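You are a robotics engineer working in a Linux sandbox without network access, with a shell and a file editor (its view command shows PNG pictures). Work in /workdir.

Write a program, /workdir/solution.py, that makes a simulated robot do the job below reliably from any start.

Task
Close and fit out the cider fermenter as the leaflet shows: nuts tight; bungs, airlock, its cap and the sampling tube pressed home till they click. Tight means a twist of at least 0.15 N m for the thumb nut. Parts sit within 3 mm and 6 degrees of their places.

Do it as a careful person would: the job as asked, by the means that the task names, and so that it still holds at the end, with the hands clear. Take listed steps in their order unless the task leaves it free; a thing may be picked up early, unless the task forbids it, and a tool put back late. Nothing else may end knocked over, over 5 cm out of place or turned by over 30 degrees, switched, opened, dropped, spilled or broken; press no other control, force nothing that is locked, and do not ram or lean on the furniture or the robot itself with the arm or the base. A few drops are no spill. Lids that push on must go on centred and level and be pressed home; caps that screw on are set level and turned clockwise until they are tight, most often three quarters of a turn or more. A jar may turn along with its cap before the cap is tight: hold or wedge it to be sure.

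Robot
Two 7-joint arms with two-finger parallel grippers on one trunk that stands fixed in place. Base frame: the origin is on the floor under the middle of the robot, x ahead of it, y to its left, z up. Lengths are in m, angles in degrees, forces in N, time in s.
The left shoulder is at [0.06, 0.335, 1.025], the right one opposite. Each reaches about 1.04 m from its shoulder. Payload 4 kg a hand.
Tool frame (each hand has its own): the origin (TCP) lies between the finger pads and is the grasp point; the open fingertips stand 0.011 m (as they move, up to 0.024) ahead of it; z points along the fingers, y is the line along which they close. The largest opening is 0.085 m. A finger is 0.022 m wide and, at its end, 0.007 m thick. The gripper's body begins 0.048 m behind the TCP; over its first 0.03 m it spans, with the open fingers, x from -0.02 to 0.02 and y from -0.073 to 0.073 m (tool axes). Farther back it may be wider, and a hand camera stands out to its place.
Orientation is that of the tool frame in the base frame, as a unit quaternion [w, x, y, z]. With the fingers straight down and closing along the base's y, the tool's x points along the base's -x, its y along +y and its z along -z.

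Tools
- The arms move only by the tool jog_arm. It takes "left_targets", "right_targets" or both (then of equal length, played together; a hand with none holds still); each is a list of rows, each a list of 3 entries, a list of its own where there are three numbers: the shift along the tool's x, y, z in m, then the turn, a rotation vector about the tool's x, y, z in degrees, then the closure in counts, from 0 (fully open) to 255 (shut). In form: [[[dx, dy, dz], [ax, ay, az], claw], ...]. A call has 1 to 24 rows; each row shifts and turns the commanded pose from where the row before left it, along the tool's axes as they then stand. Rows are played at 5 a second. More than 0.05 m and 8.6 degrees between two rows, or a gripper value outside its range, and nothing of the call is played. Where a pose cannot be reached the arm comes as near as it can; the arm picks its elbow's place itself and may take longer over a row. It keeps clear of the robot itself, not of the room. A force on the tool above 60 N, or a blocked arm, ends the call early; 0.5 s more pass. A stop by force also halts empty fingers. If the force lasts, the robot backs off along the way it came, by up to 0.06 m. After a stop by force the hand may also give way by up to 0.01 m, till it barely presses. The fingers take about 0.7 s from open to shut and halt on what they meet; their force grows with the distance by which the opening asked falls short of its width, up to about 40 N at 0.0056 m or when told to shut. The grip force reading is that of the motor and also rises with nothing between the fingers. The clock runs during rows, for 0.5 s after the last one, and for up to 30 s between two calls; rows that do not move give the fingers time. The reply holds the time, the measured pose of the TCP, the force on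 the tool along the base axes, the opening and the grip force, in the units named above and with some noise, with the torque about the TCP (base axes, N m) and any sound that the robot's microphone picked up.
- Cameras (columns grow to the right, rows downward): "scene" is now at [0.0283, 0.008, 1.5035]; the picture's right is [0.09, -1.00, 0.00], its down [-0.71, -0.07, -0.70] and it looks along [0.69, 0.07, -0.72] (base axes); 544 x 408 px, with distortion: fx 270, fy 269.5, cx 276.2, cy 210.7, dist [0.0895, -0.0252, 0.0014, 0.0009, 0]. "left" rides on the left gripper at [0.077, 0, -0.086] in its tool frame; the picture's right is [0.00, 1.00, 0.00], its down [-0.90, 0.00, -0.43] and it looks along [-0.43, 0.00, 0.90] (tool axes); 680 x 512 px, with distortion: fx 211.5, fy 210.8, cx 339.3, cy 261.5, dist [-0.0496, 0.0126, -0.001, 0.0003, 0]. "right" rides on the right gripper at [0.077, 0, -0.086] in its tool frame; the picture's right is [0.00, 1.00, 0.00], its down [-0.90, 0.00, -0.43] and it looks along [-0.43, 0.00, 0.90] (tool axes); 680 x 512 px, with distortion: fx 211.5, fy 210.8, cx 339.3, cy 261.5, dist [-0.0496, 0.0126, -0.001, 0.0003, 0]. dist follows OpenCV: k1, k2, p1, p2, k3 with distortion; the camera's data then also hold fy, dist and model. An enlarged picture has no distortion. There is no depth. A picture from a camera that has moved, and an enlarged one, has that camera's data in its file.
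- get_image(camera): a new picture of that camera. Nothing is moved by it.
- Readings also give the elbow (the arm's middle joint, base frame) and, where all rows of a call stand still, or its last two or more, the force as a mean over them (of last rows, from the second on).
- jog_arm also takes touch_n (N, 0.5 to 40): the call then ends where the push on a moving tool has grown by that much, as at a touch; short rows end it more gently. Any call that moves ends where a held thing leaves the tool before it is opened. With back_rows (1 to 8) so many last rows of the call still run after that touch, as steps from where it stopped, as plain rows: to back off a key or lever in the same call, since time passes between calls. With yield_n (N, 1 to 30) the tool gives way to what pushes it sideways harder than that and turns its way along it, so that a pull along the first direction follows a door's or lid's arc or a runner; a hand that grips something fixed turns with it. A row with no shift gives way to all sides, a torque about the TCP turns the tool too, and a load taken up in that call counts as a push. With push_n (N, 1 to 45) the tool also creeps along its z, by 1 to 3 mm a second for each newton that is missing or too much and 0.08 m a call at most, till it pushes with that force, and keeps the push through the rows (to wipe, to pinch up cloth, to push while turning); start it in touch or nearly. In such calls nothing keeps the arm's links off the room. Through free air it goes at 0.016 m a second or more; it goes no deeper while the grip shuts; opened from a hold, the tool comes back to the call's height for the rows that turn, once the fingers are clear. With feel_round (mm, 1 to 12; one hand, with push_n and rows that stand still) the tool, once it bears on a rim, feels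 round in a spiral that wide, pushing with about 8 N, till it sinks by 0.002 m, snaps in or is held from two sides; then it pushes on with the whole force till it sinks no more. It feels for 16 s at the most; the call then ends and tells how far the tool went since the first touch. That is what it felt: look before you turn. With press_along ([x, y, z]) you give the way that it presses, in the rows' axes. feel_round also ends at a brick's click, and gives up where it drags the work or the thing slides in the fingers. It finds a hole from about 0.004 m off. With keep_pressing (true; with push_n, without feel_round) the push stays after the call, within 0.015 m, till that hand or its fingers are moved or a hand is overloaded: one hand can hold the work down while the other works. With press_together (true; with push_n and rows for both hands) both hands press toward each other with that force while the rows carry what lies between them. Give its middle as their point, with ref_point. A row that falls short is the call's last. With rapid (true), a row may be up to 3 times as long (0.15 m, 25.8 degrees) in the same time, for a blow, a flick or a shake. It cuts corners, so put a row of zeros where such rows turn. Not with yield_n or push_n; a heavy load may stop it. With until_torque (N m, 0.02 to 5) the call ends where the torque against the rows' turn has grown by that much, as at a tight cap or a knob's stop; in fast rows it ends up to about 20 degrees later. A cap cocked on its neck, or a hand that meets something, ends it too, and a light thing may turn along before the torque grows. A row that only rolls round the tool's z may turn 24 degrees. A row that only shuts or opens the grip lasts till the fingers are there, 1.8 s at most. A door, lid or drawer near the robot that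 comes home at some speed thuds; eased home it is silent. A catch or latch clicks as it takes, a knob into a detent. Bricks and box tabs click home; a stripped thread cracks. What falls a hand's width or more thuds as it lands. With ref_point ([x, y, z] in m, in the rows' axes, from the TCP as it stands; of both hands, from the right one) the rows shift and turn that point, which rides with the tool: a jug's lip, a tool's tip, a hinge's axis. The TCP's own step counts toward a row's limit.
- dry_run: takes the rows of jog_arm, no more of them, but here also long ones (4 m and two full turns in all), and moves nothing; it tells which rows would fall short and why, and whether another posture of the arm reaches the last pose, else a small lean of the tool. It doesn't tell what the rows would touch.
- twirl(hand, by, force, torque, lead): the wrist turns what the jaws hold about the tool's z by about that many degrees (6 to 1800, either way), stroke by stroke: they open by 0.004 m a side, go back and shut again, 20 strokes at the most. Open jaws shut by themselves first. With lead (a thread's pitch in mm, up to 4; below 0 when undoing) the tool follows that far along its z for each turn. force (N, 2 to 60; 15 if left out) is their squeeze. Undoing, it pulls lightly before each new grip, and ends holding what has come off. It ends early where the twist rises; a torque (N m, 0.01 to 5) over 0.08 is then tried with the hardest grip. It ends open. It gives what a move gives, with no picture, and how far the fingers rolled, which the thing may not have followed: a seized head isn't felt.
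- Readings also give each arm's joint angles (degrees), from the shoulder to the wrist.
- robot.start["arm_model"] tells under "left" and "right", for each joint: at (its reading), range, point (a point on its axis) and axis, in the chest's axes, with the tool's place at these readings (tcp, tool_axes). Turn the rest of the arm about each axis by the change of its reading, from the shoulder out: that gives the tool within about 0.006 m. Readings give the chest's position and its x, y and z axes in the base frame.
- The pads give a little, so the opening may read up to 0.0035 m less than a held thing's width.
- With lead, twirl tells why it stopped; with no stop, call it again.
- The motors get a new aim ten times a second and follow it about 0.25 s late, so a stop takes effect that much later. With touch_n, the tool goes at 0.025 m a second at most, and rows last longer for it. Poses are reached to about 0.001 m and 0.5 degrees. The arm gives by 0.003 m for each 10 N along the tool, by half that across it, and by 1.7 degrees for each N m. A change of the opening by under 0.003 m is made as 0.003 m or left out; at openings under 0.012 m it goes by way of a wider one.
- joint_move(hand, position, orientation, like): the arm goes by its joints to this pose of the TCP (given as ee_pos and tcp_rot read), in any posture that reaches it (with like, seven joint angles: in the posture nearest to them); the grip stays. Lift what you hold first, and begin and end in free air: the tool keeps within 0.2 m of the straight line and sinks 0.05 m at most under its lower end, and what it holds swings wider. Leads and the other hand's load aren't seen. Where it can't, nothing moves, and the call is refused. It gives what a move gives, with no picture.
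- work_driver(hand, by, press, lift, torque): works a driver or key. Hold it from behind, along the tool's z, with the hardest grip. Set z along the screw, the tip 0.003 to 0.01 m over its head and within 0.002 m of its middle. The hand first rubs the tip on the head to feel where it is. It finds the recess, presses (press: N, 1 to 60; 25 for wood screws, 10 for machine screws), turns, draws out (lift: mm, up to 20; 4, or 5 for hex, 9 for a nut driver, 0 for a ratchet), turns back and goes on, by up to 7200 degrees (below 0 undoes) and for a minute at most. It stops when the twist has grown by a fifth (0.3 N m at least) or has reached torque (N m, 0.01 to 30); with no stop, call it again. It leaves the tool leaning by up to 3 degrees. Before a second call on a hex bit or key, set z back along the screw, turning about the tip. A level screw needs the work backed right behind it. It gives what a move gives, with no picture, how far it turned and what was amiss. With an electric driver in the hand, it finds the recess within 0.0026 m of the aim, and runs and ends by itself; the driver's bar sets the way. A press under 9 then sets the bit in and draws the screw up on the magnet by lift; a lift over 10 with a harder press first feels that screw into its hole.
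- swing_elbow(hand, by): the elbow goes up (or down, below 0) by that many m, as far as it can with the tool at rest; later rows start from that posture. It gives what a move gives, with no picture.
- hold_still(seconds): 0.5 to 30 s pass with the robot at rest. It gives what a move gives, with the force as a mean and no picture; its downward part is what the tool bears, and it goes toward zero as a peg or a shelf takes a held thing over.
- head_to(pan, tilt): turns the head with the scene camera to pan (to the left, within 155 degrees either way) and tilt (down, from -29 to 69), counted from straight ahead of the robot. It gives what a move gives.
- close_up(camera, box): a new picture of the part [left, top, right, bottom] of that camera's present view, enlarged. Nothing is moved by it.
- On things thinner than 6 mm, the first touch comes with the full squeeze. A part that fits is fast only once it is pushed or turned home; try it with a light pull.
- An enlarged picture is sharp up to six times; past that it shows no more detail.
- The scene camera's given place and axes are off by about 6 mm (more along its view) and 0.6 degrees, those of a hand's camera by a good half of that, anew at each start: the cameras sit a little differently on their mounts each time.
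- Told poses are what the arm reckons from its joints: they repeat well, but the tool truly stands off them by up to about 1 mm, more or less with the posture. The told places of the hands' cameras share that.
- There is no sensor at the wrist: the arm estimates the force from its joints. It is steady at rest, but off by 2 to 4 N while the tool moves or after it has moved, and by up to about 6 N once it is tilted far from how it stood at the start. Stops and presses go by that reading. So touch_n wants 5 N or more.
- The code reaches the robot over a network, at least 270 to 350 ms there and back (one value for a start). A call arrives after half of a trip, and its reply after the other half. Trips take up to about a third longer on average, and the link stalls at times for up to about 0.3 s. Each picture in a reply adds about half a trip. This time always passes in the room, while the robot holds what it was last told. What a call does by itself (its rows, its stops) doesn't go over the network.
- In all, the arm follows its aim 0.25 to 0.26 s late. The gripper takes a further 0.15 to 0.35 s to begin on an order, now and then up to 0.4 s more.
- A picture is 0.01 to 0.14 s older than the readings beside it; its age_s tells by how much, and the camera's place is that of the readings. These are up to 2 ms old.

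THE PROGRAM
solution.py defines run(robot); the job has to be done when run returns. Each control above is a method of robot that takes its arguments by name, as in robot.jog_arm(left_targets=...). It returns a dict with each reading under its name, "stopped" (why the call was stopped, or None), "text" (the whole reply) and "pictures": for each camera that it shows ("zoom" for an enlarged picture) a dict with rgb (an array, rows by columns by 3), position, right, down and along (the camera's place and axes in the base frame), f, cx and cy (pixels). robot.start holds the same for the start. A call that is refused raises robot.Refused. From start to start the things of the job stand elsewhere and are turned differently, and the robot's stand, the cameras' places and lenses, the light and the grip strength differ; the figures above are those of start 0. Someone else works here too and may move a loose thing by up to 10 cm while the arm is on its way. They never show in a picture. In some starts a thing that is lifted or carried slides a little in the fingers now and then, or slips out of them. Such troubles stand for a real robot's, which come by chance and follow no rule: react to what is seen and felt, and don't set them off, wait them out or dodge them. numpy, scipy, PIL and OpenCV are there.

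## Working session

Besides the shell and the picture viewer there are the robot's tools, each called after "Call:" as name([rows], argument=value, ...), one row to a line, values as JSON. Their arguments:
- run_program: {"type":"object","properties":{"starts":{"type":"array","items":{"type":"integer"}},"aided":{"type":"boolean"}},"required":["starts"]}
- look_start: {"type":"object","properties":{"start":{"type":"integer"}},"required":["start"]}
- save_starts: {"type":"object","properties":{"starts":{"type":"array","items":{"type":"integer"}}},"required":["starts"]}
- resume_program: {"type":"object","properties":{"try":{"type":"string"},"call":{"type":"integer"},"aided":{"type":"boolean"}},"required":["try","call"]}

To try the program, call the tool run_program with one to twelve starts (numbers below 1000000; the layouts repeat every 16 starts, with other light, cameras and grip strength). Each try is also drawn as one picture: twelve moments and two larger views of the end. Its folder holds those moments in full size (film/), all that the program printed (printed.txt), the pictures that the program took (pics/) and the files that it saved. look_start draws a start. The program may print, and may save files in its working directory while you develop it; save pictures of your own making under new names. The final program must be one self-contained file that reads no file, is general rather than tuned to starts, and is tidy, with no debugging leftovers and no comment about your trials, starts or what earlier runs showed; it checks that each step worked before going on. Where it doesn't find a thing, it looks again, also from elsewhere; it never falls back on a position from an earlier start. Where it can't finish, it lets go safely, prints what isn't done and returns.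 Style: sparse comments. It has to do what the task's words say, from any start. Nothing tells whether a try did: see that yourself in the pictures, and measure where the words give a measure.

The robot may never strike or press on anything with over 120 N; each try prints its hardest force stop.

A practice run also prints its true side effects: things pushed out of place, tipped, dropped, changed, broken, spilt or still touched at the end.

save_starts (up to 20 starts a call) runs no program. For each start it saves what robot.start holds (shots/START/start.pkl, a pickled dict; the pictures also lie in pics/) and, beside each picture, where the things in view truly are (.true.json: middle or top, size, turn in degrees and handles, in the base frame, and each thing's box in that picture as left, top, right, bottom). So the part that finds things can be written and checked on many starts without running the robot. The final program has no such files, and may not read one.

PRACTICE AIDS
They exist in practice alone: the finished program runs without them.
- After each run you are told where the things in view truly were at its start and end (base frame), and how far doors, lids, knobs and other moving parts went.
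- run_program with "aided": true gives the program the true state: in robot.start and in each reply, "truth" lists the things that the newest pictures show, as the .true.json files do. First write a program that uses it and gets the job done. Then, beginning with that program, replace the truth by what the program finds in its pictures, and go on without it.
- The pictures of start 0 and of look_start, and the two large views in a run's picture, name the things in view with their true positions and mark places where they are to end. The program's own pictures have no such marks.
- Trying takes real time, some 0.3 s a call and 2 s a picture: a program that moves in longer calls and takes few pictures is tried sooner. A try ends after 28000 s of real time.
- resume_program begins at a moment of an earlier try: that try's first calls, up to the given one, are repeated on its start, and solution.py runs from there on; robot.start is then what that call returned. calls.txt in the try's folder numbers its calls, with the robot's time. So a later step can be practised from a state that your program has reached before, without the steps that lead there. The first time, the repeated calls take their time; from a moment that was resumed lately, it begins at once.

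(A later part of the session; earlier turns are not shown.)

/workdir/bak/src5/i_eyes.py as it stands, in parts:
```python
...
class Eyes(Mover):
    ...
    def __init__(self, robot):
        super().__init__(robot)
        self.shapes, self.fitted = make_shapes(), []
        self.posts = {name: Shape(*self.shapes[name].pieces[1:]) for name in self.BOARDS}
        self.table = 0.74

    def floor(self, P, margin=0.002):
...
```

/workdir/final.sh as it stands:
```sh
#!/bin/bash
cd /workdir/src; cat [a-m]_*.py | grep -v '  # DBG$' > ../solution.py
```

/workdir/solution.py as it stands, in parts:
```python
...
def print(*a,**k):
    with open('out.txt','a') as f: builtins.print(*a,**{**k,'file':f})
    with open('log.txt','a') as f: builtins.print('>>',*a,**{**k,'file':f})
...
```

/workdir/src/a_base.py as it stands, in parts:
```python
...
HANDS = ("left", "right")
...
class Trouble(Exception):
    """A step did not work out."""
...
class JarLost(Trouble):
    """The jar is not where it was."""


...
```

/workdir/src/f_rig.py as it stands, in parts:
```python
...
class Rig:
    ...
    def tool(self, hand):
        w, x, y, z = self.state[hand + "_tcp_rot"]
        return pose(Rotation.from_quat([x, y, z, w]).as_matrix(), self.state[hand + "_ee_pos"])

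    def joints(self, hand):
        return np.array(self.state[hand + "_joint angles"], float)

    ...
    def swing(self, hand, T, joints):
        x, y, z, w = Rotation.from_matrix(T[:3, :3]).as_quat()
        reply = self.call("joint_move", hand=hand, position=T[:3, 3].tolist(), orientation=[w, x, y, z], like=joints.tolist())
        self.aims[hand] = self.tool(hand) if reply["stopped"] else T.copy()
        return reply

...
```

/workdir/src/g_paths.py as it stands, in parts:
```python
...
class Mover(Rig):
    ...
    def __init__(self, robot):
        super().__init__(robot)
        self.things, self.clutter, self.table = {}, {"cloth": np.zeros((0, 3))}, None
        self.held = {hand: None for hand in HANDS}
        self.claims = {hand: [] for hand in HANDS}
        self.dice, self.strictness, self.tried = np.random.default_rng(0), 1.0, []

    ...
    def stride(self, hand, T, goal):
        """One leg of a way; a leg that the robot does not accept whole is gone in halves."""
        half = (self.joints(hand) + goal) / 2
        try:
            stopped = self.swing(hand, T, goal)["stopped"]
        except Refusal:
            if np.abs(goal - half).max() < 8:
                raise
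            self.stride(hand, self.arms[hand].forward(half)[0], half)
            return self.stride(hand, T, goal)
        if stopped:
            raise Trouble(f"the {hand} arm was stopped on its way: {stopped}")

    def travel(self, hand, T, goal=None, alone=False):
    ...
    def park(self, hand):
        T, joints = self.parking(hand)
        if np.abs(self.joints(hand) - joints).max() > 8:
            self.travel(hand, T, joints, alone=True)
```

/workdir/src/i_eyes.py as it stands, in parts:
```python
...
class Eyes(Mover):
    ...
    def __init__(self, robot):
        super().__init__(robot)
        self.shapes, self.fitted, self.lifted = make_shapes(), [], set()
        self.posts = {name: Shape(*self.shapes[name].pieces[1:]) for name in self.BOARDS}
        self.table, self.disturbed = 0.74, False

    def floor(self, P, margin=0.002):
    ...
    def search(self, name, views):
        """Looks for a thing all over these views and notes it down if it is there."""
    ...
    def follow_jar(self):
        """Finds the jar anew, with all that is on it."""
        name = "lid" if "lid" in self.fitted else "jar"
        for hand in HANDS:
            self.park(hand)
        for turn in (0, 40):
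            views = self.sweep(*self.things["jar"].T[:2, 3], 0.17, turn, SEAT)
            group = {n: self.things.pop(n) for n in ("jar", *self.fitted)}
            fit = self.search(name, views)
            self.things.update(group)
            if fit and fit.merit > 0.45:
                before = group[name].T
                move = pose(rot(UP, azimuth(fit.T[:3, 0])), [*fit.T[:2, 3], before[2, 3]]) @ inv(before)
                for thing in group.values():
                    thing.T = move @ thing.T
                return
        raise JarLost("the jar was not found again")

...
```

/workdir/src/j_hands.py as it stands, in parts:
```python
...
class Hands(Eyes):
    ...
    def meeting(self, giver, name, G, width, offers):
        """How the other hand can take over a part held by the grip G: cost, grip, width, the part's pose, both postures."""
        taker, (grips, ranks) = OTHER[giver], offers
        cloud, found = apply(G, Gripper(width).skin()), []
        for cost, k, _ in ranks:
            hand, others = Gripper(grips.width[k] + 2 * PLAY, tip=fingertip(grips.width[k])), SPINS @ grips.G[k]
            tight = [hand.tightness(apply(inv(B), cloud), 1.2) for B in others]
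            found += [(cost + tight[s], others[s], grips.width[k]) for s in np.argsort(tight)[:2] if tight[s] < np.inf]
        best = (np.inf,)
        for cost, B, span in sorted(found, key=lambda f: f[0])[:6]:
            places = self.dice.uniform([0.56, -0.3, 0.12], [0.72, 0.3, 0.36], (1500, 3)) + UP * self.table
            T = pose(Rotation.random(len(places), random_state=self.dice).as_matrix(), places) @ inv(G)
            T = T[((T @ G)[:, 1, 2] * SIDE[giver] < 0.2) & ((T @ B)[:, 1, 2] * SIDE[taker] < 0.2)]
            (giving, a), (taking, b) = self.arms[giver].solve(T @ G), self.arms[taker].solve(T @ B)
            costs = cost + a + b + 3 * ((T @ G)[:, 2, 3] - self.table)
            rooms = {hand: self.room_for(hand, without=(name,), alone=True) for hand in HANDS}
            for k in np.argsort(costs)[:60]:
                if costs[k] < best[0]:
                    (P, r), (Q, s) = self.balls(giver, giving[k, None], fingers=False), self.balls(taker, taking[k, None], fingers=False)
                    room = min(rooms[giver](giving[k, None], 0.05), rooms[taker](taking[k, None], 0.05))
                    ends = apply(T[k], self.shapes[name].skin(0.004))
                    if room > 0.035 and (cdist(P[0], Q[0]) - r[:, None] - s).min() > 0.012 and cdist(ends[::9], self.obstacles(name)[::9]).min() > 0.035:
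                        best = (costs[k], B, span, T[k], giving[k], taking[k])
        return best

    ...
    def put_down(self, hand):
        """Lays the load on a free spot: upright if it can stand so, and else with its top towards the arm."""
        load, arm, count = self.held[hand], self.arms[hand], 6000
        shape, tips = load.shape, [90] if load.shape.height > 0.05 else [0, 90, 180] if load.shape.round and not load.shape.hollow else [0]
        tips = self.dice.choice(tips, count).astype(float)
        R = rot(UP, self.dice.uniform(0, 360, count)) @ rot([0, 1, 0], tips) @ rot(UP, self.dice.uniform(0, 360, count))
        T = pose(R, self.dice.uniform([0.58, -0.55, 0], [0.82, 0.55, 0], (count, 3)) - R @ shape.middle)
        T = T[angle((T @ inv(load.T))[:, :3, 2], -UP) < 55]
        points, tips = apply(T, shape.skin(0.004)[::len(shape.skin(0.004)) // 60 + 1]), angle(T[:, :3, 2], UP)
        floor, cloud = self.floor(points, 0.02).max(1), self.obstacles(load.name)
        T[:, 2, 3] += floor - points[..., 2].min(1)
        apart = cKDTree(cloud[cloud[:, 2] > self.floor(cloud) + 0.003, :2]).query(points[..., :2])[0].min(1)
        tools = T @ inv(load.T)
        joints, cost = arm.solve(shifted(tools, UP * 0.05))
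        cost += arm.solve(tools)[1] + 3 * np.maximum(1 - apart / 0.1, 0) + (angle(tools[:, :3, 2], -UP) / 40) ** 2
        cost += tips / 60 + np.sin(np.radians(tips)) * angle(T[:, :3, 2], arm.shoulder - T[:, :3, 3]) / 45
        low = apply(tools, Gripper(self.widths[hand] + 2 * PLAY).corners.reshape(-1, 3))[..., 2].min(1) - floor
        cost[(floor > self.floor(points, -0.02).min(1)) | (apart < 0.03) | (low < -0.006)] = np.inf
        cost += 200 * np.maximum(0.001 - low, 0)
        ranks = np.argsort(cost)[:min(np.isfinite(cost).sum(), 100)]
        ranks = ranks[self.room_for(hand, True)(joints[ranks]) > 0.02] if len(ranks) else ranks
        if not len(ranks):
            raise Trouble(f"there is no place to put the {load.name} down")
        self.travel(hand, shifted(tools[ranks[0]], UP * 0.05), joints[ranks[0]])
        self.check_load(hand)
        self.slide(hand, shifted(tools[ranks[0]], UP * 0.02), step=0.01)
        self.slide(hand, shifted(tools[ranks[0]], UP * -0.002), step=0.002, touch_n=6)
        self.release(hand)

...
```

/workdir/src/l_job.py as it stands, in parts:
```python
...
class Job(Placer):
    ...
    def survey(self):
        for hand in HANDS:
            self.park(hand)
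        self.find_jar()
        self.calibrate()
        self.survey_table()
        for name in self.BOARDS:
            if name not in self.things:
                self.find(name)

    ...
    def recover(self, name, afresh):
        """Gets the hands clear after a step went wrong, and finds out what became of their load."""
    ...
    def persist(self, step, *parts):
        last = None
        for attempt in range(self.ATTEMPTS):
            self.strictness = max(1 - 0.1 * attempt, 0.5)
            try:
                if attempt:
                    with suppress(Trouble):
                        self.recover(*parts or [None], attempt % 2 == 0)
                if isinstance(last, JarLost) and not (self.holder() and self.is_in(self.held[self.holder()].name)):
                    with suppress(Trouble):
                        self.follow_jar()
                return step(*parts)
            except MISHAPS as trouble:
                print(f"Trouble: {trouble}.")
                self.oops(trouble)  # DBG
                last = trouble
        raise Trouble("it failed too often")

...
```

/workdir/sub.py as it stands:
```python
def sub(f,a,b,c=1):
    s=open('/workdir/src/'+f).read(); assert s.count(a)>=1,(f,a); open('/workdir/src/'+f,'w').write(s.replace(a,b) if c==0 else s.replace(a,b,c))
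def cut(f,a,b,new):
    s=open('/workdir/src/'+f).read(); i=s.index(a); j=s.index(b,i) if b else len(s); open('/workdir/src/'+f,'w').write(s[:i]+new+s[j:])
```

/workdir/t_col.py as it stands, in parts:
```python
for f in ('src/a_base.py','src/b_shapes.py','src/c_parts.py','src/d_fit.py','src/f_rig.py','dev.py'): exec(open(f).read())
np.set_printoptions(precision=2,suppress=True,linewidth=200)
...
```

View /tmp/edge.png

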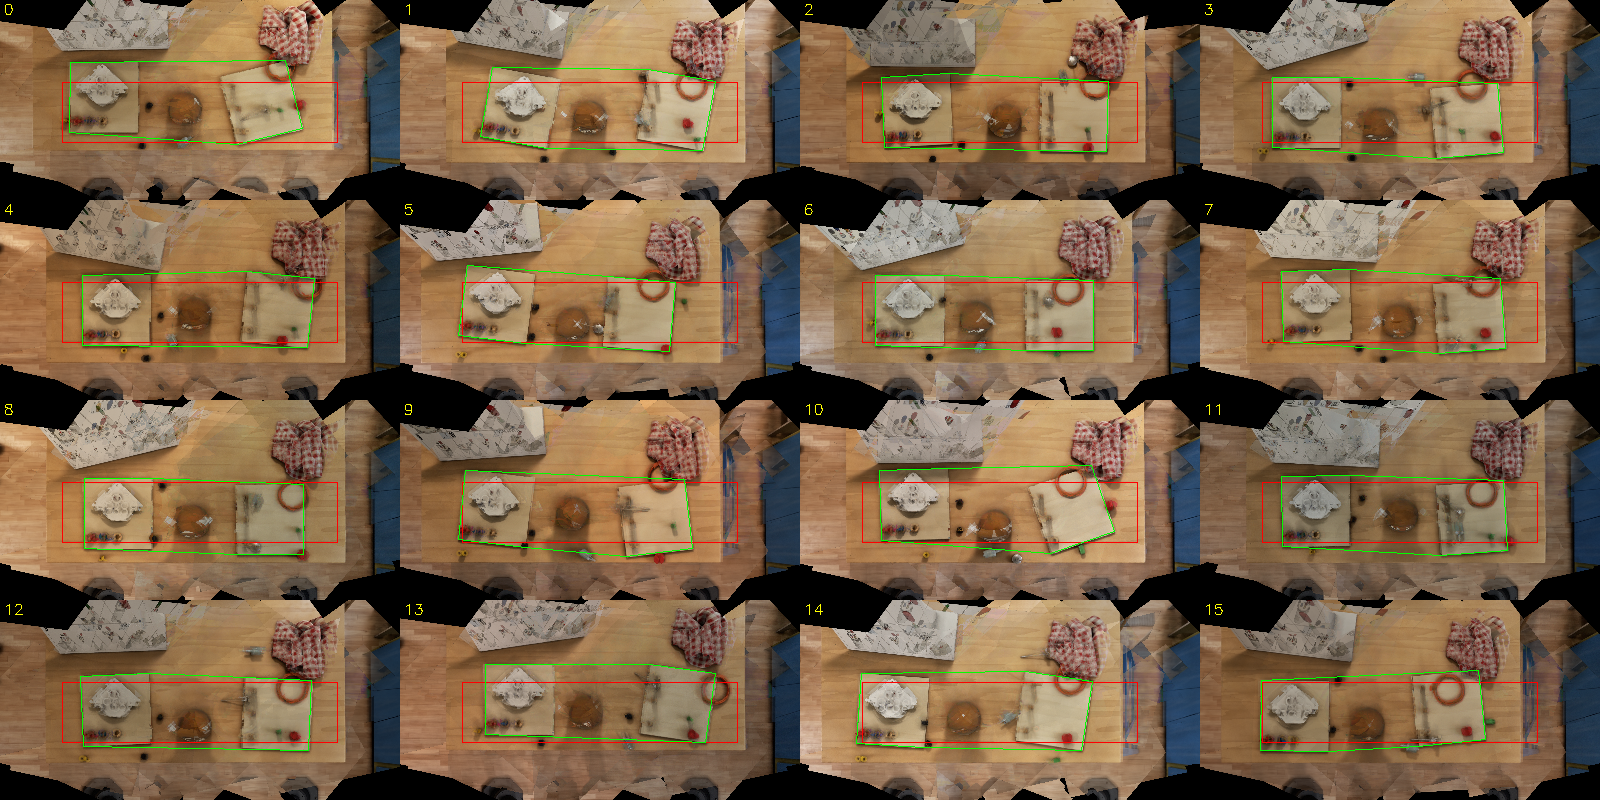

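```bash
cd /workdir && cat > /tmp/e3.py <<'EOF'
from sub import *
sub('j_hands.py','''        """Lays the load on a free spot: upright if it can stand so, and else with its top towards the arm."""
''','''        """Lays the load on a free spot on or between the boards: upright if it can stand so, else with its top towards the arm."""
        sides = [self.things[name].T[1, 3] for name in self.BOARDS]
''')
sub('j_hands.py','''self.dice.uniform([0.58, -0.55, 0], [0.82, 0.55, 0], (count, 3))''','''self.dice.uniform([0.59, min(sides) - 0.12, 0], [0.86, max(sides) + 0.12, 0], (count, 3))''')
sub('j_hands.py','''[0.56, -0.3, 0.12], [0.72, 0.3, 0.36]''','''[0.59, -0.3, 0.12], [0.75, 0.3, 0.36]''')
sub('i_eyes.py','''        for hand in HANDS:
            self.park(hand)
        for turn in (0, 40):
''','''        for turn in (0, 40):
''')
sub('g_paths.py','''        half = (self.joints(hand) + goal) / 2
''','''        start, before = self.joints(hand), self.tool(hand)
        half = (start + goal) / 2
''')
sub('g_paths.py','''        if stopped:
            raise Trouble(f"the {hand} arm was stopped on its way: {stopped}")
''','''        if stopped and re.search("force|blocked", stopped):
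            with suppress(Refusal):
                self.swing(hand, before, start)
            self.disturbed = True
            raise JarLost(f"the {hand} arm met something on its way")
        if stopped:
            raise Trouble(f"the {hand} arm was stopped on its way: {stopped}")
''')
sub('g_paths.py','''self.dice, self.strictness, self.tried = np.random.default_rng(0), 1.0, []''','''self.dice, self.strictness, self.tried, self.disturbed = np.random.default_rng(0), 1.0, [], False''')
sub('i_eyes.py','''        self.table, self.disturbed = 0.74, False
''','''        self.table = 0.74
''')
sub('a_base.py','''    """The jar is not where it was."""''','''    """The jar may no longer be where it was."""''')
sub('l_job.py','''self.recover(*parts or [None], attempt % 2 == 0)''','''self.recover(*parts or [None], attempt % 2 == 0 and not isinstance(last, JarLost))''')
EOF
PYTHONPATH=/workdir python3 /tmp/e3.py; grep -h -oE "stopped[^;|]*" runs/0[12]*/log.txt runs/030*/log.txt | sed -E 's/[0-9.]+/N/g; s/(left|right) hand/H/' | cut -c1-110 | sort | uniq -c | sort -rn | head -20; grep -n '"stopped"' src/[a-m]*.py | cut -c1-140; ./lg 030_start110 62 68 220; ./lg 030_start110 112 119 220
```

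```text
    209 stopped in row N (H): the force on the tool changed by as much as was asked
     53 stopped: the twist at the wrist rose to the torque asked for
     38 stopped: the twist at the wrist rose to the torque asked for -N N
     13 stopped: the twist at the wrist rose to the torque asked for N N
      8 stopped in row N (H): the held thing left the tool
      6 stopped in row N (H): the arm was blocked (hand on something outside)
      4 stopped in row N (H): the arm was blocked
      3 stopped on its way: stopped (H): the held thing left the tool
      3 stopped on its way: stopped (H): the force on the tool passed its limit at N N (the readings are from after th
      3 stopped (H): the held thing left the tool
      3 stopped (H): the force on the tool passed its limit at N N (the readings are from after the stop)
      1 stopped in row N (H): the force on the tool changed by as much as was asked (hand on the other arm)
src/f_rig.py:120:            if reply["stopped"] or {"push_n", "yield_n"} & set(options):
src/f_rig.py:122:            if reply["stopped"]:
src/f_rig.py:139:            if reply["stopped"] or there:
src/f_rig.py:141:        if reply["stopped"] or norm(off[:3, 3]) > 0.003:
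src/f_rig.py:151:        self.aims[hand] = self.tool(hand) if reply["stopped"] else T.copy()
src/g_paths.py:123:            stopped = self.swing(hand, T, goal)["stopped"]
src/k_place.py:180:            if self.clicked or reply["stopped"] or start - self.tool(hand)[2, 3] > room:
src/k_place.py:233:            if "stopped" in reply["text"]:
#62 jog right {} rows=1 t=157.3 p=[0.8017, -0.2335, 0.8034] q=[1, 70, -18, 34, 13, 68, 20] F=[-0.4, -0.2, 2.7] gap=0.0212 | 
#63 jog right {'touch_n': 7} rows=9 t=159.9 p=[0.8043, -0.2306, 0.7778] q=[1, 72, -18, 34, 13, 66, 20] F=[0.8, -0.1, 2.8] gap=0.0212 | 
#64 jog right {} rows=2 t=161.5 p=[0.8043, -0.2306, 0.7783] q=[1, 72, -18, 34, 13, 66, 20] F=[0.4, -0.4, 3.8] gap=0.0108 | 
>>    seize right ('seal ring', 0.0108) # 64
#65 jog right {} rows=2 t=162.7 p=[0.805, -0.2307, 0.7924] q=[2, 71, -18, 33, 13, 68, 20] F=[-1.0, -1.1, 0.9] gap=0.0108 | 
#66 jog right {} rows=14 t=165.8 p=[0.7468, -0.1973, 0.7998] q=[2, 61, -17, 55, 13, 56, 14] F=[0.7, -0.5, 0.2] gap=0.0 | stopped in row 12 (right hand): the held thing left the tool
>> Trouble: the seal ring slipped out of the fingers.
>>       at check_load:1983 < lift_out:1975 < take:1991 < fetch:2002 < install:2460 Trouble call 66
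>> == checkpoint trouble: call 66 t=165.8 cpu=62
#67 hold_still  {'seconds': 1.0}
#68 jog right {} rows=2 t=169.2 p=[0.7467, -0.1975, 0.7997] q=[2, 61, -17, 55, 13, 56, 14] F=[-0.1, -0.5, 0.2] gap=0.0208 | 
#112 jog right {} rows=1 t=253.3 p=[0.7656, -0.1988, 0.8218] q=[4, 62, -17, 48, 16, 62, -2] F=[1.5, -0.3, 2.4] gap=0.0208 | 
#113 close_up  {'camera': 'right', 
#114 jog right {} rows=1 t=255.1 p=[0.7682, -0.1991, 0.8025] q=[4, 64, -16, 48, 16, 60, -2] F=[1.4, 0.6, 0.8] gap=0.0208 | 
#115 jog right {'touch_n': 7} rows=9 t=257.7 p=[0.7727, -0.1975, 0.7778] q=[4, 66, -16, 48, 16, 58, -2] F=[0.0, 1.2, 1.8] gap=0.0208 | 
#116 jog right {} rows=2 t=259.7 p=[0.7727, -0.1976, 0.778] q=[4, 66, -16, 48, 16, 58, -2] F=[-0.1, 0.7, 1.6] gap=0.0108 | 
>>    seize right ('seal ring', 0.0108) # 116
#117 jog right {} rows=2 t=260.9 p=[0.773, -0.1976, 0.7918] q=[4, 65, -16, 47, 16, 59, -2] F=[0.2, -0.9, 1.2] gap=0.0108 | 
#118 jog right {} rows=12 t=263.5 p=[0.7216, -0.2107, 0.7967] q=[2, 57, -16, 65, 16, 50, -4] F=[0.9, 0.4, 1.5] gap=0.0 | stopped in row 10 (right hand): the held thing left the tool
>> Trouble: the seal ring slipped out of the fingers.
>>       at check_load:1983 < lift_out:1975 < take:1991 < fetch:2002 < install:2460 Trouble call 118
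>> == checkpoint trouble: call 118 t=263.5 cpu=72
#119 hold_still  {'seconds': 1.0}
```

```bash
cd /workdir && cat > lint.py <<'EOF'
import ast,re,collections,builtins,symtable
src=open('solution.py').read(); tree=ast.parse(src)
words=collections.Counter(re.findall(r'[A-Za-z_]\w*',src))
defs=set()
for n in ast.walk(tree):
    if isinstance(n,(ast.FunctionDef,ast.ClassDef)): defs.add(n.name)
    if isinstance(n,ast.Name) and isinstance(n.ctx,ast.Store): defs.add(n.id)
    if isinstance(n,ast.Attribute) and isinstance(n.ctx,ast.Store): defs.add(n.attr)
    if isinstance(n,ast.alias): defs.add(n.asname or n.name)
loads={n.id for n in ast.walk(tree) if isinstance(n,ast.Name) and isinstance(n.ctx,ast.Load)}|{n.attr for n in ast.walk(tree) if isinstance(n,ast.Attribute) and isinstance(n.ctx,ast.Load)}
print('never loaded:',sorted(defs-loads))
for f in ast.walk(tree):
    if isinstance(f,ast.FunctionDef):
        st={n.id for n in ast.walk(f) if isinstance(n,ast.Name) and isinstance(n.ctx,ast.Store)}|{a.arg for a in f.args.args}
        ld={n.id for n in ast.walk(f) if isinstance(n,ast.Name) and isinstance(n.ctx,ast.Load)}
        u=st-ld-{'_','self'}
        if u: print('unused in',f.name,u)
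top=symtable.symtable(src,'s','exec'); known={s.get_name() for s in top.get_symbols() if s.is_assigned() or s.is_imported() or s.is_namespace()}|set(dir(builtins))
def walk(t):
    for s in t.get_symbols():
        if s.is_global() and s.is_referenced() and s.get_name() not in known: print('undefined',s.get_name(),'in',t.get_name())
    for c in t.get_children(): walk(c)
walk(top)
selfattrs={n.attr for n in ast.walk(tree) if isinstance(n,ast.Attribute) and isinstance(n.value,ast.Name) and n.value.id=='self' and isinstance(n.ctx,ast.Load)}
print('self.* undefined:',selfattrs-defs)
L=[len(l) for l in src.split('\n')]; print('lines',len(L),{k:sum(x>k for x in L) for k in (120,130,140,150)})
EOF
./final.sh && python3 lint.py; grep -n '"cloth"' solution.py | cut -c1-90 | head -20; grep -n "self.force(" solution.py; awk 'length>132{print FILENAME":"FNR": "$0}' src/[a-m]_*.py | grep -v 'DBG$'
```

```text
never loaded: ['BUNG_HEIGHT', 'STUD_TOP', '_', 'force', 'run']
unused in edges {'eye'}
unused in screw {'top'}
self.* undefined: set()
lines 2573 {120: 87, 130: 33, 140: 13, 150: 3}
543:    "cloth": (0.35, 9, -0.3, 0.2, -2.2, 1),
1160:        self.things, self.clutter, self.table = {}, {"cloth": np.zeros((0, 3))}, None
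1480:            return cdist(P[:, :2], self.clutter["cloth"][::5, :2]).min(1, initial=1) 
1588:        clouds = {"cloth": [np.zeros((0, 3))], "sheet": [np.zeros((0, 3))]}
1601:                        clouds["sheet" if sheet else "cloth"].append(np.column_stack(
1817:        without = (name, "cloth") if self.strictness < 0.75 else (name,)
1822:        thing, others = self.things[name], self.obstacles(name, "cloth")
1960:        points, cloth = self.held[hand].points[::7], cKDTree(self.clutter["cloth"][:,
1967:            poses, room = self.moves(hand, ways, np.arange(0, 0.13, 0.01), "cloth")
src/c_parts.py:80:                              Round([(0, 104), (18.9, 104), (18.9, 115), (17.9, 116), (0, 116)], "pale", lines=[(17, 116)], quiet=(3,))),
src/d_fit.py:10:     "white": (-0.08, 0.07, -0.1, 0.09, -0.8, 1), "board": (0.01, 0.15, 0.1, 0.3, -1.2, 0.5), "wood": (0.1, 0.45, 0.17, 0.7, -1.6, 0.5),
src/d_fit.py:82:             if cv2.contourArea(contour) > 200 and cv2.contourArea(self.on_level(contour[:, 0], level)[:, :2].astype(np.float32)) > area:
src/d_fit.py:105:         return cv2.warpPerspective(image, H, tuple((MAP_SIZE / cell).astype(int)[::-1]), flags=cv2.WARP_INVERSE_MAP) / np.float32(255)
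src/e_find.py:98:         places = [grid + UP * (level + rest) for level, there in supports if there(grid).any() and abs(level + rest - spot[2]) < 0.05]
src/g_paths.py:31:         clouds = [apply(t.T, t.shape.skin(0.002 if fine and t.shape.round else 0.004)) for name, t in self.things.items() if name not in without]
src/g_paths.py:43:         links = [wrist + s * (elbow - wrist) for s in np.linspace(0.15, 1, 6)] + [elbow + s * (shoulder - elbow) for s in (0.2, 0.4)]
src/g_paths.py:56:         postures = [self.parking(other)[1]] if alone or (aside and not self.busy(other)) else [self.joints(other), *self.claims[other]]
src/h_grips.py:18:         corners = np.array([[x * a, y * b, -c] for a, b, c in ((11, 7, 0), (11, 7, 36), (7.5, 13.5, 8)) for x in (-1, 1) for y in (-1, 1)]) / 1000
src/h_grips.py:19:         self.tips = corners + np.sign(corners) * (0, 1, 0) * (width[:, None, None] / 2 + PLAY) + UP * fingertip(width)[:, None, None]
src/h_grips.py:40:                 cost = 2.5 * np.maximum(1 - contact / 0.014, 0) ** 2 + np.maximum(1 - inside.max(1) / 0.007, 0) ** 2 + np.abs(offsets[:, 0]) * 10
src/h_grips.py:42:                 order = [k for k in np.argsort(cost) if contact[k] > 0.004 and inside[k].max() > 0.003 and (shape.round or not offsets[k, 0])]
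src/i_eyes.py:118:         places = [(self.showing(views, shape, pose(p=spot - shape.main.middle), 3), spot) for spot in spots(views, shape, supports, 10 if shape.round else 3)]
src/i_eyes.py:145:             strange, paper, seen = np.moveaxis(sum(v.laid_flat(image, self.table + rise, cell) for v, image in zip(views, images)), -1, 0)
src/i_eyes.py:206:             tries = [(Fit(jar.shape, T, views, doubt(0.015, 0.05, 3), (4, 3, 2, 1.5, 1, 0.7, 0.5, 0.5), mounts=mounts, search=reach), mounts)
src/i_eyes.py:217:             self.whites[hand] = np.median([sample(v.hues(), v.project(seat)[None])[0] for v in fit.keep().views if v.camera == hand], (0, 1))
src/i_eyes.py:265:             faults.append(3 * np.average(hidden, weights=(norm(P - target) + 0.01) ** -2) + 12 * max(alike - 0.5, 0) ** 2 + 2 * against_trunk)
src/i_eyes.py:266:         self.look(hand, target, lines, distances, spread, faults + self.dice.uniform(0, 0.2 + 3 * (1 - self.strictness), len(lines)))
src/i_eyes.py:327:                 views.append(self.watch(self.free_hand(thing.middle), thing, (20, 35, 50), [near, near + 0.04, near + 0.09], spread, views))
src/j_hands.py:25:         thing, lift = Thing(name, self.shapes[name], shifted(self.home(name), UP * max(self.fittings[name].drop, 0.001))), UP * (self.fittings[name].entry + 0.03)
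src/j_hands.py:60:                     (P, r), (Q, s) = self.balls(giver, giving[k, None], fingers=False), self.balls(taker, taking[k, None], fingers=False)
src/j_hands.py:63:                     if room > 0.035 and (cdist(P[0], Q[0]) - r[:, None] - s).min() > 0.012 and cdist(ends[::9], self.obstacles(name)[::9]).min() > 0.035:
src/j_hands.py:129:             fits = [Fit(shape, shifted(thing.T, shift), [view], ties, slack=0.2) for shift in (0, best_shift(view, shape, thing.T, 0.004))]
src/j_hands.py:237:         apart = {n: norm(t.middle - self.things[name].middle) for n, t in self.things.items() if n in self.fittings and n not in (name, *self.fitted)}
src/j_hands.py:249:         shape, tips = load.shape, [90] if load.shape.height > 0.05 else [0, 90, 180] if load.shape.round and not load.shape.hollow else [0]
src/k_place.py:22:             fits = [Fit(group, first @ pose(rot(UP, a)), views, loose, (5, 3, 2, 1.2, 0.7, 0.5), 3, search=0.015, count=400) for a in (0, -5, 5)]
src/k_place.py:247:             return Fit(shape, T, views, doubt(shift, tilt, 0.1 if shape.round else tilt / 3), (2, 1.2, 0.7, 0.5, 0.4), slack=0.3, count=250)
src/k_place.py:272:                 views.append(self.watch(self.free_hand(target), Thing(name, shape, home), (45, 57, 68), [near, near + 0.06], spread, views, target))
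src/l_job.py:73:         self.things[name].T = self.home(name) @ (pose(rot(UP, azimuth(off[:3, 0])), off[:3, 3] * (1, 1, 0)) if name == "lid" else np.eye(4))
```

```bash
cd /workdir && cat final.sh && ./final.sh && python3 lint.py; wc -l src/[a-m]_*.py; awk 'length>132 {print FILENAME": "FNR": "length}' src/[a-m]_*.py; ls runs | tail -8
```

```text
#!/bin/bash
cd /workdir/src; cat [a-m]_*.py | grep -v '  # DBG$' > ../solution.py
never loaded: ['BUNG_HEIGHT', 'STUD_TOP', '_', 'force', 'run']
unused in edges {'eye'}
unused in screw {'top'}
self.* undefined: set()
lines 2573 {120: 87, 130: 33, 140: 13, 150: 3}
   194 src/a_base.py
   219 src/b_shapes.py
   119 src/c_parts.py
   274 src/d_fit.py
   147 src/e_find.py
   182 src/f_rig.py
   200 src/g_paths.py
   110 src/h_grips.py
   341 src/i_eyes.py
   348 src/j_hands.py
   284 src/k_place.py
   162 src/l_job.py
  2580 total
src/c_parts.py: 80: 136
src/d_fit.py: 10: 135
src/d_fit.py: 82: 136
src/d_fit.py: 105: 134
src/e_find.py: 98: 134
src/g_paths.py: 31: 145
src/g_paths.py: 43: 133
src/g_paths.py: 56: 135
src/h_grips.py: 18: 146
src/h_grips.py: 19: 133
src/h_grips.py: 40: 145
src/h_grips.py: 42: 142
src/i_eyes.py: 118: 158
src/i_eyes.py: 145: 138
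src/i_eyes.py: 206: 141
src/i_eyes.py: 217: 141
src/i_eyes.py: 265: 142
src/i_eyes.py: 266: 133
src/i_eyes.py: 327: 140
src/j_hands.py: 25: 162
src/j_hands.py: 60: 137
src/j_hands.py: 63: 153
src/j_hands.py: 129: 139
src/j_hands.py: 237: 150
src/j_hands.py: 249: 139
src/k_place.py: 22: 145
src/k_place.py: 179: 146
src/k_place.py: 231: 143
src/k_place.py: 247: 140
src/k_place.py: 256: 168
src/k_place.py: 272: 148
src/l_job.py: 73: 140
028_start87
028_start90
028_start91
029_start85
030_start105
030_start110
030_start96
030_start99
```

```bash
cd /workdir && cat src/a_base.py src/l_job.py
```

```text
"""Closes and fits out the cider fermenter in the order of its leaflet."""
import copy
import re
from contextlib import suppress

import numpy as np
import cv2
from scipy import ndimage
from scipy.sparse.csgraph import dijkstra
from scipy.spatial import cKDTree
from scipy.spatial.distance import cdist
from scipy.spatial.transform import Rotation

UP = np.array([0.0, 0.0, 1.0])
HANDS = ("left", "right")
SIDE = {"left": 1.0, "right": -1.0}
OTHER = {"left": "right", "right": "left"}
MAX_GAP = 0.085
CAMERA_AT = np.array([0.077, 0.0, -0.086])
CAMERA_AXES = np.array([[0, -0.9023, -0.431], [1, 0, 0], [0, -0.431, 0.9023]])


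class Trouble(Exception):
    """A step did not work out."""


class NoWay(Trouble):
    """An arm cannot get to its goal."""


class JarLost(Trouble):
    """The jar may no longer be where it was."""


class Refusal(Trouble):
    """The robot did not accept a call."""


# ---------------------------------------------------------------- geometry

def unit(v):
    v = np.asarray(v, float)
    return v / np.maximum(np.linalg.norm(v, axis=-1, keepdims=True), 1e-12)


def norm(v):
    return np.linalg.norm(v, axis=-1)


def rot(axis, degrees):
    return Rotation.from_rotvec(unit(axis) * np.radians(degrees)[..., None]).as_matrix()


def rotvec(R):
    return Rotation.from_matrix(R).as_rotvec()


def pose(R=np.eye(3), p=(0, 0, 0)):
    T = np.zeros(np.broadcast_shapes(np.shape(R)[:-2], np.shape(p)[:-1]) + (4, 4))
    T[..., :3, :3], T[..., :3, 3], T[..., 3, 3] = R, p, 1
    return T


def inv(T):
    return np.linalg.inv(T)


def apply(T, points):
    """Points carried by one pose, or by each of many."""
    shift = T[..., None, :3, 3] if np.ndim(points) > 1 else T[..., :3, 3]
    return np.asarray(points) @ np.swapaxes(T[..., :3, :3], -1, -2) + shift


def shifted(T, by):
    T = T.copy()
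    T[..., :3, 3] += by
    return T


def turned(T, R, about):
    return pose(R, about - R @ about) @ T


def angle(a, b):
    return np.degrees(np.arccos(np.clip(np.sum(unit(a) * unit(b), -1), -1, 1)))


def align(a, b):
    """The least rotation that takes direction a to direction b."""
    axis = np.cross(unit(a), unit(b))
    if norm(axis) < 1e-8:
        axis = np.cross(a, [0.6, 0.8, 0.01])
    return rot(axis, angle(a, b))


def heading(degrees):
    a = np.radians(degrees)
    return np.stack([np.cos(a), np.sin(a), np.zeros_like(a)], -1)


def azimuth(v):
    return np.degrees(np.arctan2(v[..., 1], v[..., 0]))


def tool_axes(towards, tilt):
    """Fingers tilted from straight down towards an azimuth, the camera on that side."""
    return rot(UP, towards) @ rot([0, 1, 0], -tilt) @ np.diag([1.0, -1.0, -1.0])


def between(A, B, s):
    turn = Rotation.from_rotvec(s * rotvec(A[:3, :3].T @ B[:3, :3])).as_matrix()
    return pose(A[:3, :3] @ turn, A[:3, 3] + s * (B[:3, 3] - A[:3, 3]))


# ---------------------------------------------------------------- arms

def spin(axis, a):
    R = np.zeros(np.shape(a) + (3, 3))
    i, j = (axis + 1) % 3, (axis + 2) % 3
    R[..., axis, axis] = 1
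    R[..., i, i] = R[..., j, j] = np.cos(a)
    R[..., j, i], R[..., i, j] = np.sin(a), -np.sin(a)
    return R


class Arm:
    """An ideal shoulder-elbow-wrist chain: enough to judge reach and to choose postures."""

    SWIVELS = np.radians(np.arange(-75, 76, 15.0))

    def __init__(self, hand, start):
        model = start["arm_model"][hand]
        points = np.array(model["point"])
        self.side = SIDE[hand]
        self.shoulder = np.array(start["chest position"]) + [*points[0, :2], points[1, 2]]
        self.upper, self.fore = norm(points[3] - points[1]), norm(points[5] - points[3])
        self.tool = norm(np.array(model["tcp"]) - points[5])
        self.limits = np.array(model["range"])
        self.signs = np.array([-self.side, 1, self.side, 1, self.side, 1, self.side])

    def forward(self, joints):
        """Tool poses, elbows and wrists."""
        q = (np.radians(joints) * self.signs).T
        R = spin(2, q[0]) @ spin(1, q[1])
        elbow = self.shoulder + self.upper * R[..., 2]
        R = R @ spin(2, q[2]) @ spin(1, q[3])
        wrist = elbow + self.fore * R[..., 2]
        R = R @ spin(2, q[4]) @ spin(1, q[5]) @ spin(2, q[6] + np.pi)
        return pose(R, wrist + self.tool * R[..., 2]), elbow, wrist

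    def slack(self, T):
        """How much farther the arm could stretch at these poses."""
        wrist = T[..., :3, 3] - self.tool * T[..., :3, 2]
        return self.upper + self.fore - norm(wrist - self.shoulder)

    def within_reach(self, T, slack=0.015):
        """The pose, leaned about its TCP as far as the arm needs to reach it."""
        axis = np.cross(-T[:3, 2], self.shoulder - T[:3, 3])
        leaned = np.array([turned(T, R, T[:3, 3]) for R in rot(axis, np.arange(0, 20, 0.5))])
        return leaned[np.argmax(np.minimum(self.slack(leaned), slack))]

    def solve(self, T, near=None):
        """Best joint angles for each pose, and their cost (infinite if out of reach)."""
        T = np.reshape(T, (-1, 1, 4, 4))
        wrist = T[..., :3, 3] - self.tool * T[..., :3, 2] - self.shoulder
        span = norm(wrist)[..., None]
        d = wrist / span
        reach = np.minimum(span, self.upper + self.fore - 1e-4)
        along = (self.upper ** 2 - self.fore ** 2 + reach ** 2) / (2 * reach)
        high = unit(UP - d * d[..., 2:])
        swivel = self.SWIVELS[None, :, None]
        out = np.cos(swivel) * high + np.sin(swivel) * self.side * np.cross(high, d)
        elbow = along * d + np.sqrt(np.maximum(self.upper ** 2 - along ** 2, 0)) * out
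        u, f = unit(elbow), unit(reach * d - elbow)
        q1, q2 = np.arctan2(u[..., 1], u[..., 0]), np.arccos(u[..., 2])
        R = spin(2, q1) @ spin(1, q2)
        f = np.einsum("...ji,...j->...i", R, f)
        q3, q4 = np.arctan2(f[..., 1], f[..., 0]), np.arccos(np.clip(f[..., 2], -1, 1))
        W = np.swapaxes(R @ spin(2, q3) @ spin(1, q4), -1, -2) @ T[..., :3, :3]
        q5, q6 = np.arctan2(W[..., 1, 2], W[..., 0, 2]), np.arccos(np.clip(W[..., 2, 2], -1, 1))
        q7 = np.arctan2(W[..., 2, 1], -W[..., 2, 0]) - np.pi
        q = np.degrees(np.stack([q1, q2, q3, q4, q5, q6, q7], -1))
        q = np.concatenate([q, q * [1, 1, 1, 1, 1, -1, 1] + [0, 0, 0, 0, 180, 0, 180]], 1)
        q = (q * self.signs + 180) % 360 - 180
        margin = np.minimum(q - self.limits[:, 0], self.limits[:, 1] - q)
        cost = (np.maximum(1 - margin / [40, 20, 40, 15, 40, 15, 40], 0) ** 2).sum(-1) * 2
        cost += np.tile((np.degrees(self.SWIVELS) - 15) / 90, 2) ** 2
        cost += ((q[..., 4] / 180) ** 2 + (q[..., 6] / 180) ** 2) * 0.5
        cost += np.maximum(1 - np.abs(q[..., 5]) / 25, 0) + 0.3 * (q[..., 5] < 0)
        if near is not None:
            cost += np.abs(q - near).max(-1) / 150
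        cost[(margin.min(-1) < 1.5) | (span[..., 0] > self.upper + self.fore - 0.001)] = np.inf
        best, rows = cost.argmin(1), np.arange(len(q))
        return q[rows, best], cost[rows, best]


# ---------------------------------------------------------------- the job

MISHAPS = (Trouble, ArithmeticError, LookupError, ValueError, cv2.error)


class Job(Placer):
    """Goes through the leaflet's steps, and tries a step again where it fails."""

    ATTEMPTS = 9

    def __init__(self, robot):
        super().__init__(robot)
        self.doubts = []

    def survey(self):
        for hand in HANDS:
            self.park(hand)
        self.find_jar()
        self.calibrate()
        self.survey_table()
        for name in self.BOARDS:
            if name not in self.things:
                self.find(name)

    def share_out_nuts(self):
        """Gives each stud the nut that gets there more easily."""
        if all(name in self.things for name in NUTS):
            costs = []
            for _ in range(2):
                costs.append(sum(min(self.choose(name)[0], 20) for name in NUTS))
                self.swap_nuts()
            if costs[1] < costs[0]:
                self.swap_nuts()

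    def swap_nuts(self):
        first, second = (self.things[name] for name in NUTS)
        first.T, second.T = second.T, first.T

    def holder(self):
        return next((hand for hand in HANDS if self.held[hand]), None)

    def install(self, name):
        fitting, hand = self.fittings[name], self.holder()
        if not ((hand or name in self.things) and self.is_in(name) and (hand or fitting.rest or self.fits(name, 1.25))):
            hand = hand or self.fetch(name)
            if self.way_home(hand)[0] == np.inf:
                hand = self.pass_over(hand)
            print(name, hand, self.gap(hand), "lean", round(angle(self.tool(hand)[:3, 2], -UP)), self.state["time"])  # DBG
            self.bring(hand)
            self.clicked = False
            self.enter(hand)
        if name in NUTS:
            if not self.screw(hand, name):
                self.is_home(name)
                raise Trouble(f"the {name} did not get tight")
        elif hand:
            if fitting.pressed and not self.clicked:
                self.press(hand, self.height(hand) + 0.004)
            self.release(hand)
        if fitting.pressed and not self.clicked:
            self.is_home(name)
            if self.is_in(name):
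                self.thumb(name)
        if not self.is_home(name):
            raise Trouble(f"the {name} does not sit in its place")
        if fitting.pressed and not self.clicked:
            if self.strictness > 0.85:
                raise Trouble(f"the {name} has not clicked")
            self.doubts.append(f"the {name} sits in its place, but no click was heard")
        off = inv(self.home(name)) @ self.things[name].T
        self.things[name].T = self.home(name) @ (pose(rot(UP, azimuth(off[:3, 0])), off[:3, 3] * (1, 1, 0)) if name == "lid" else np.eye(4))
        self.fitted.append(name)
        self.clicked, self.tried = False, []

    def recover(self, name, afresh):
        """Gets the hands clear after a step went wrong, and finds out what became of their load."""
        for hand in HANDS:
            self.aims[hand], self.claims[hand] = self.tool(hand), []
        self.call("hold_still", seconds=1.0)
        lost = {}
        for hand in HANDS:
            load = self.held[hand]
            if load and (not self.holding(hand) or self.held[OTHER[hand]] and self.holding(OTHER[hand])):
                lost[load.name] = apply(self.tool(hand) @ load.T, load.shape.middle)
                self.let_go(hand, 0.04)
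        hand = self.holder()
        if hand and not (self.held[hand].name == name and self.is_in(name)):
            if self.held[hand].name == name and self.offset(name)[0] < 0.02:
                self.draw_out(hand)
            if afresh or self.held[hand].name != name:
                self.put_down(hand)
        if not hand and not lost and name in self.things and self.offset(name)[0] < 0.01:
            self.is_home(name)
        for part, place in lost.items() if not hand else ():
            if part == name and norm((place - self.home(name)[:3, 3])[:2]) < 0.03:
                self.things[name] = Thing(name, self.shapes[name], self.home(name))
                self.is_home(name)
            else:
                self.find(part, place)

    def persist(self, step, *parts):
        last = None
        for attempt in range(self.ATTEMPTS):
            self.strictness = max(1 - 0.1 * attempt, 0.5)
            try:
                if attempt:
                    with suppress(Trouble):
                        self.recover(*parts or [None], attempt % 2 == 0 and not isinstance(last, JarLost))
                if isinstance(last, JarLost) and not (self.holder() and self.is_in(self.held[self.holder()].name)):
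                    with suppress(Trouble):
                        self.follow_jar()
                return step(*parts)
            except MISHAPS as trouble:
                print(f"Trouble: {trouble}.")
                self.oops(trouble)  # DBG
                last = trouble
        raise Trouble("it failed too often")

    def review(self):
        """Looks the finished work over, and mends what a later step has disturbed."""
        top, views = apply(self.things["lid"].T, UP * 0.04), []
        for hand in HANDS:
            with suppress(Trouble):
                views.append(self.watch(hand, self.things["lid"], (45, 57), [0.24, 0.3], 0.11, views, top))
        for name in (*NUTS, *[c + " bung" for c in PORTS], "airlock cap", "thermometer", "sampling tube"):
            home = False
            with suppress(Trouble):
                home = views and self.inspect(name, views) and self.fits(name, 1.25) or self.is_home(name)
            if home:
                self.things[name].T = self.home(name)
            else:
                self.fitted.remove(name)
                self.persist(self.install, name)

    def wind_up(self):
        for _ in range(4):
            with suppress(*MISHAPS):
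                if self.holder():
                    self.recover(None, True)
            for hand in HANDS:
                with suppress(*MISHAPS):
                    self.park(hand)

    def work(self):
        try:
            self.persist(self.survey)
            for name in self.fittings:
                if name == NUTS[0]:
                    self.share_out_nuts()
                self.persist(self.install, name)
            self.review()
        except MISHAPS as trouble:
            print(f"Giving up: {trouble}.")
        self.wind_up()
        left = [name for name in self.fittings if name not in self.fitted]
        print("Not done: " + ", ".join(left) + "." if left else "The fermenter is closed and fitted out.", *self.doubts, sep="\n")


def run(robot):
    Job(robot).work()
```

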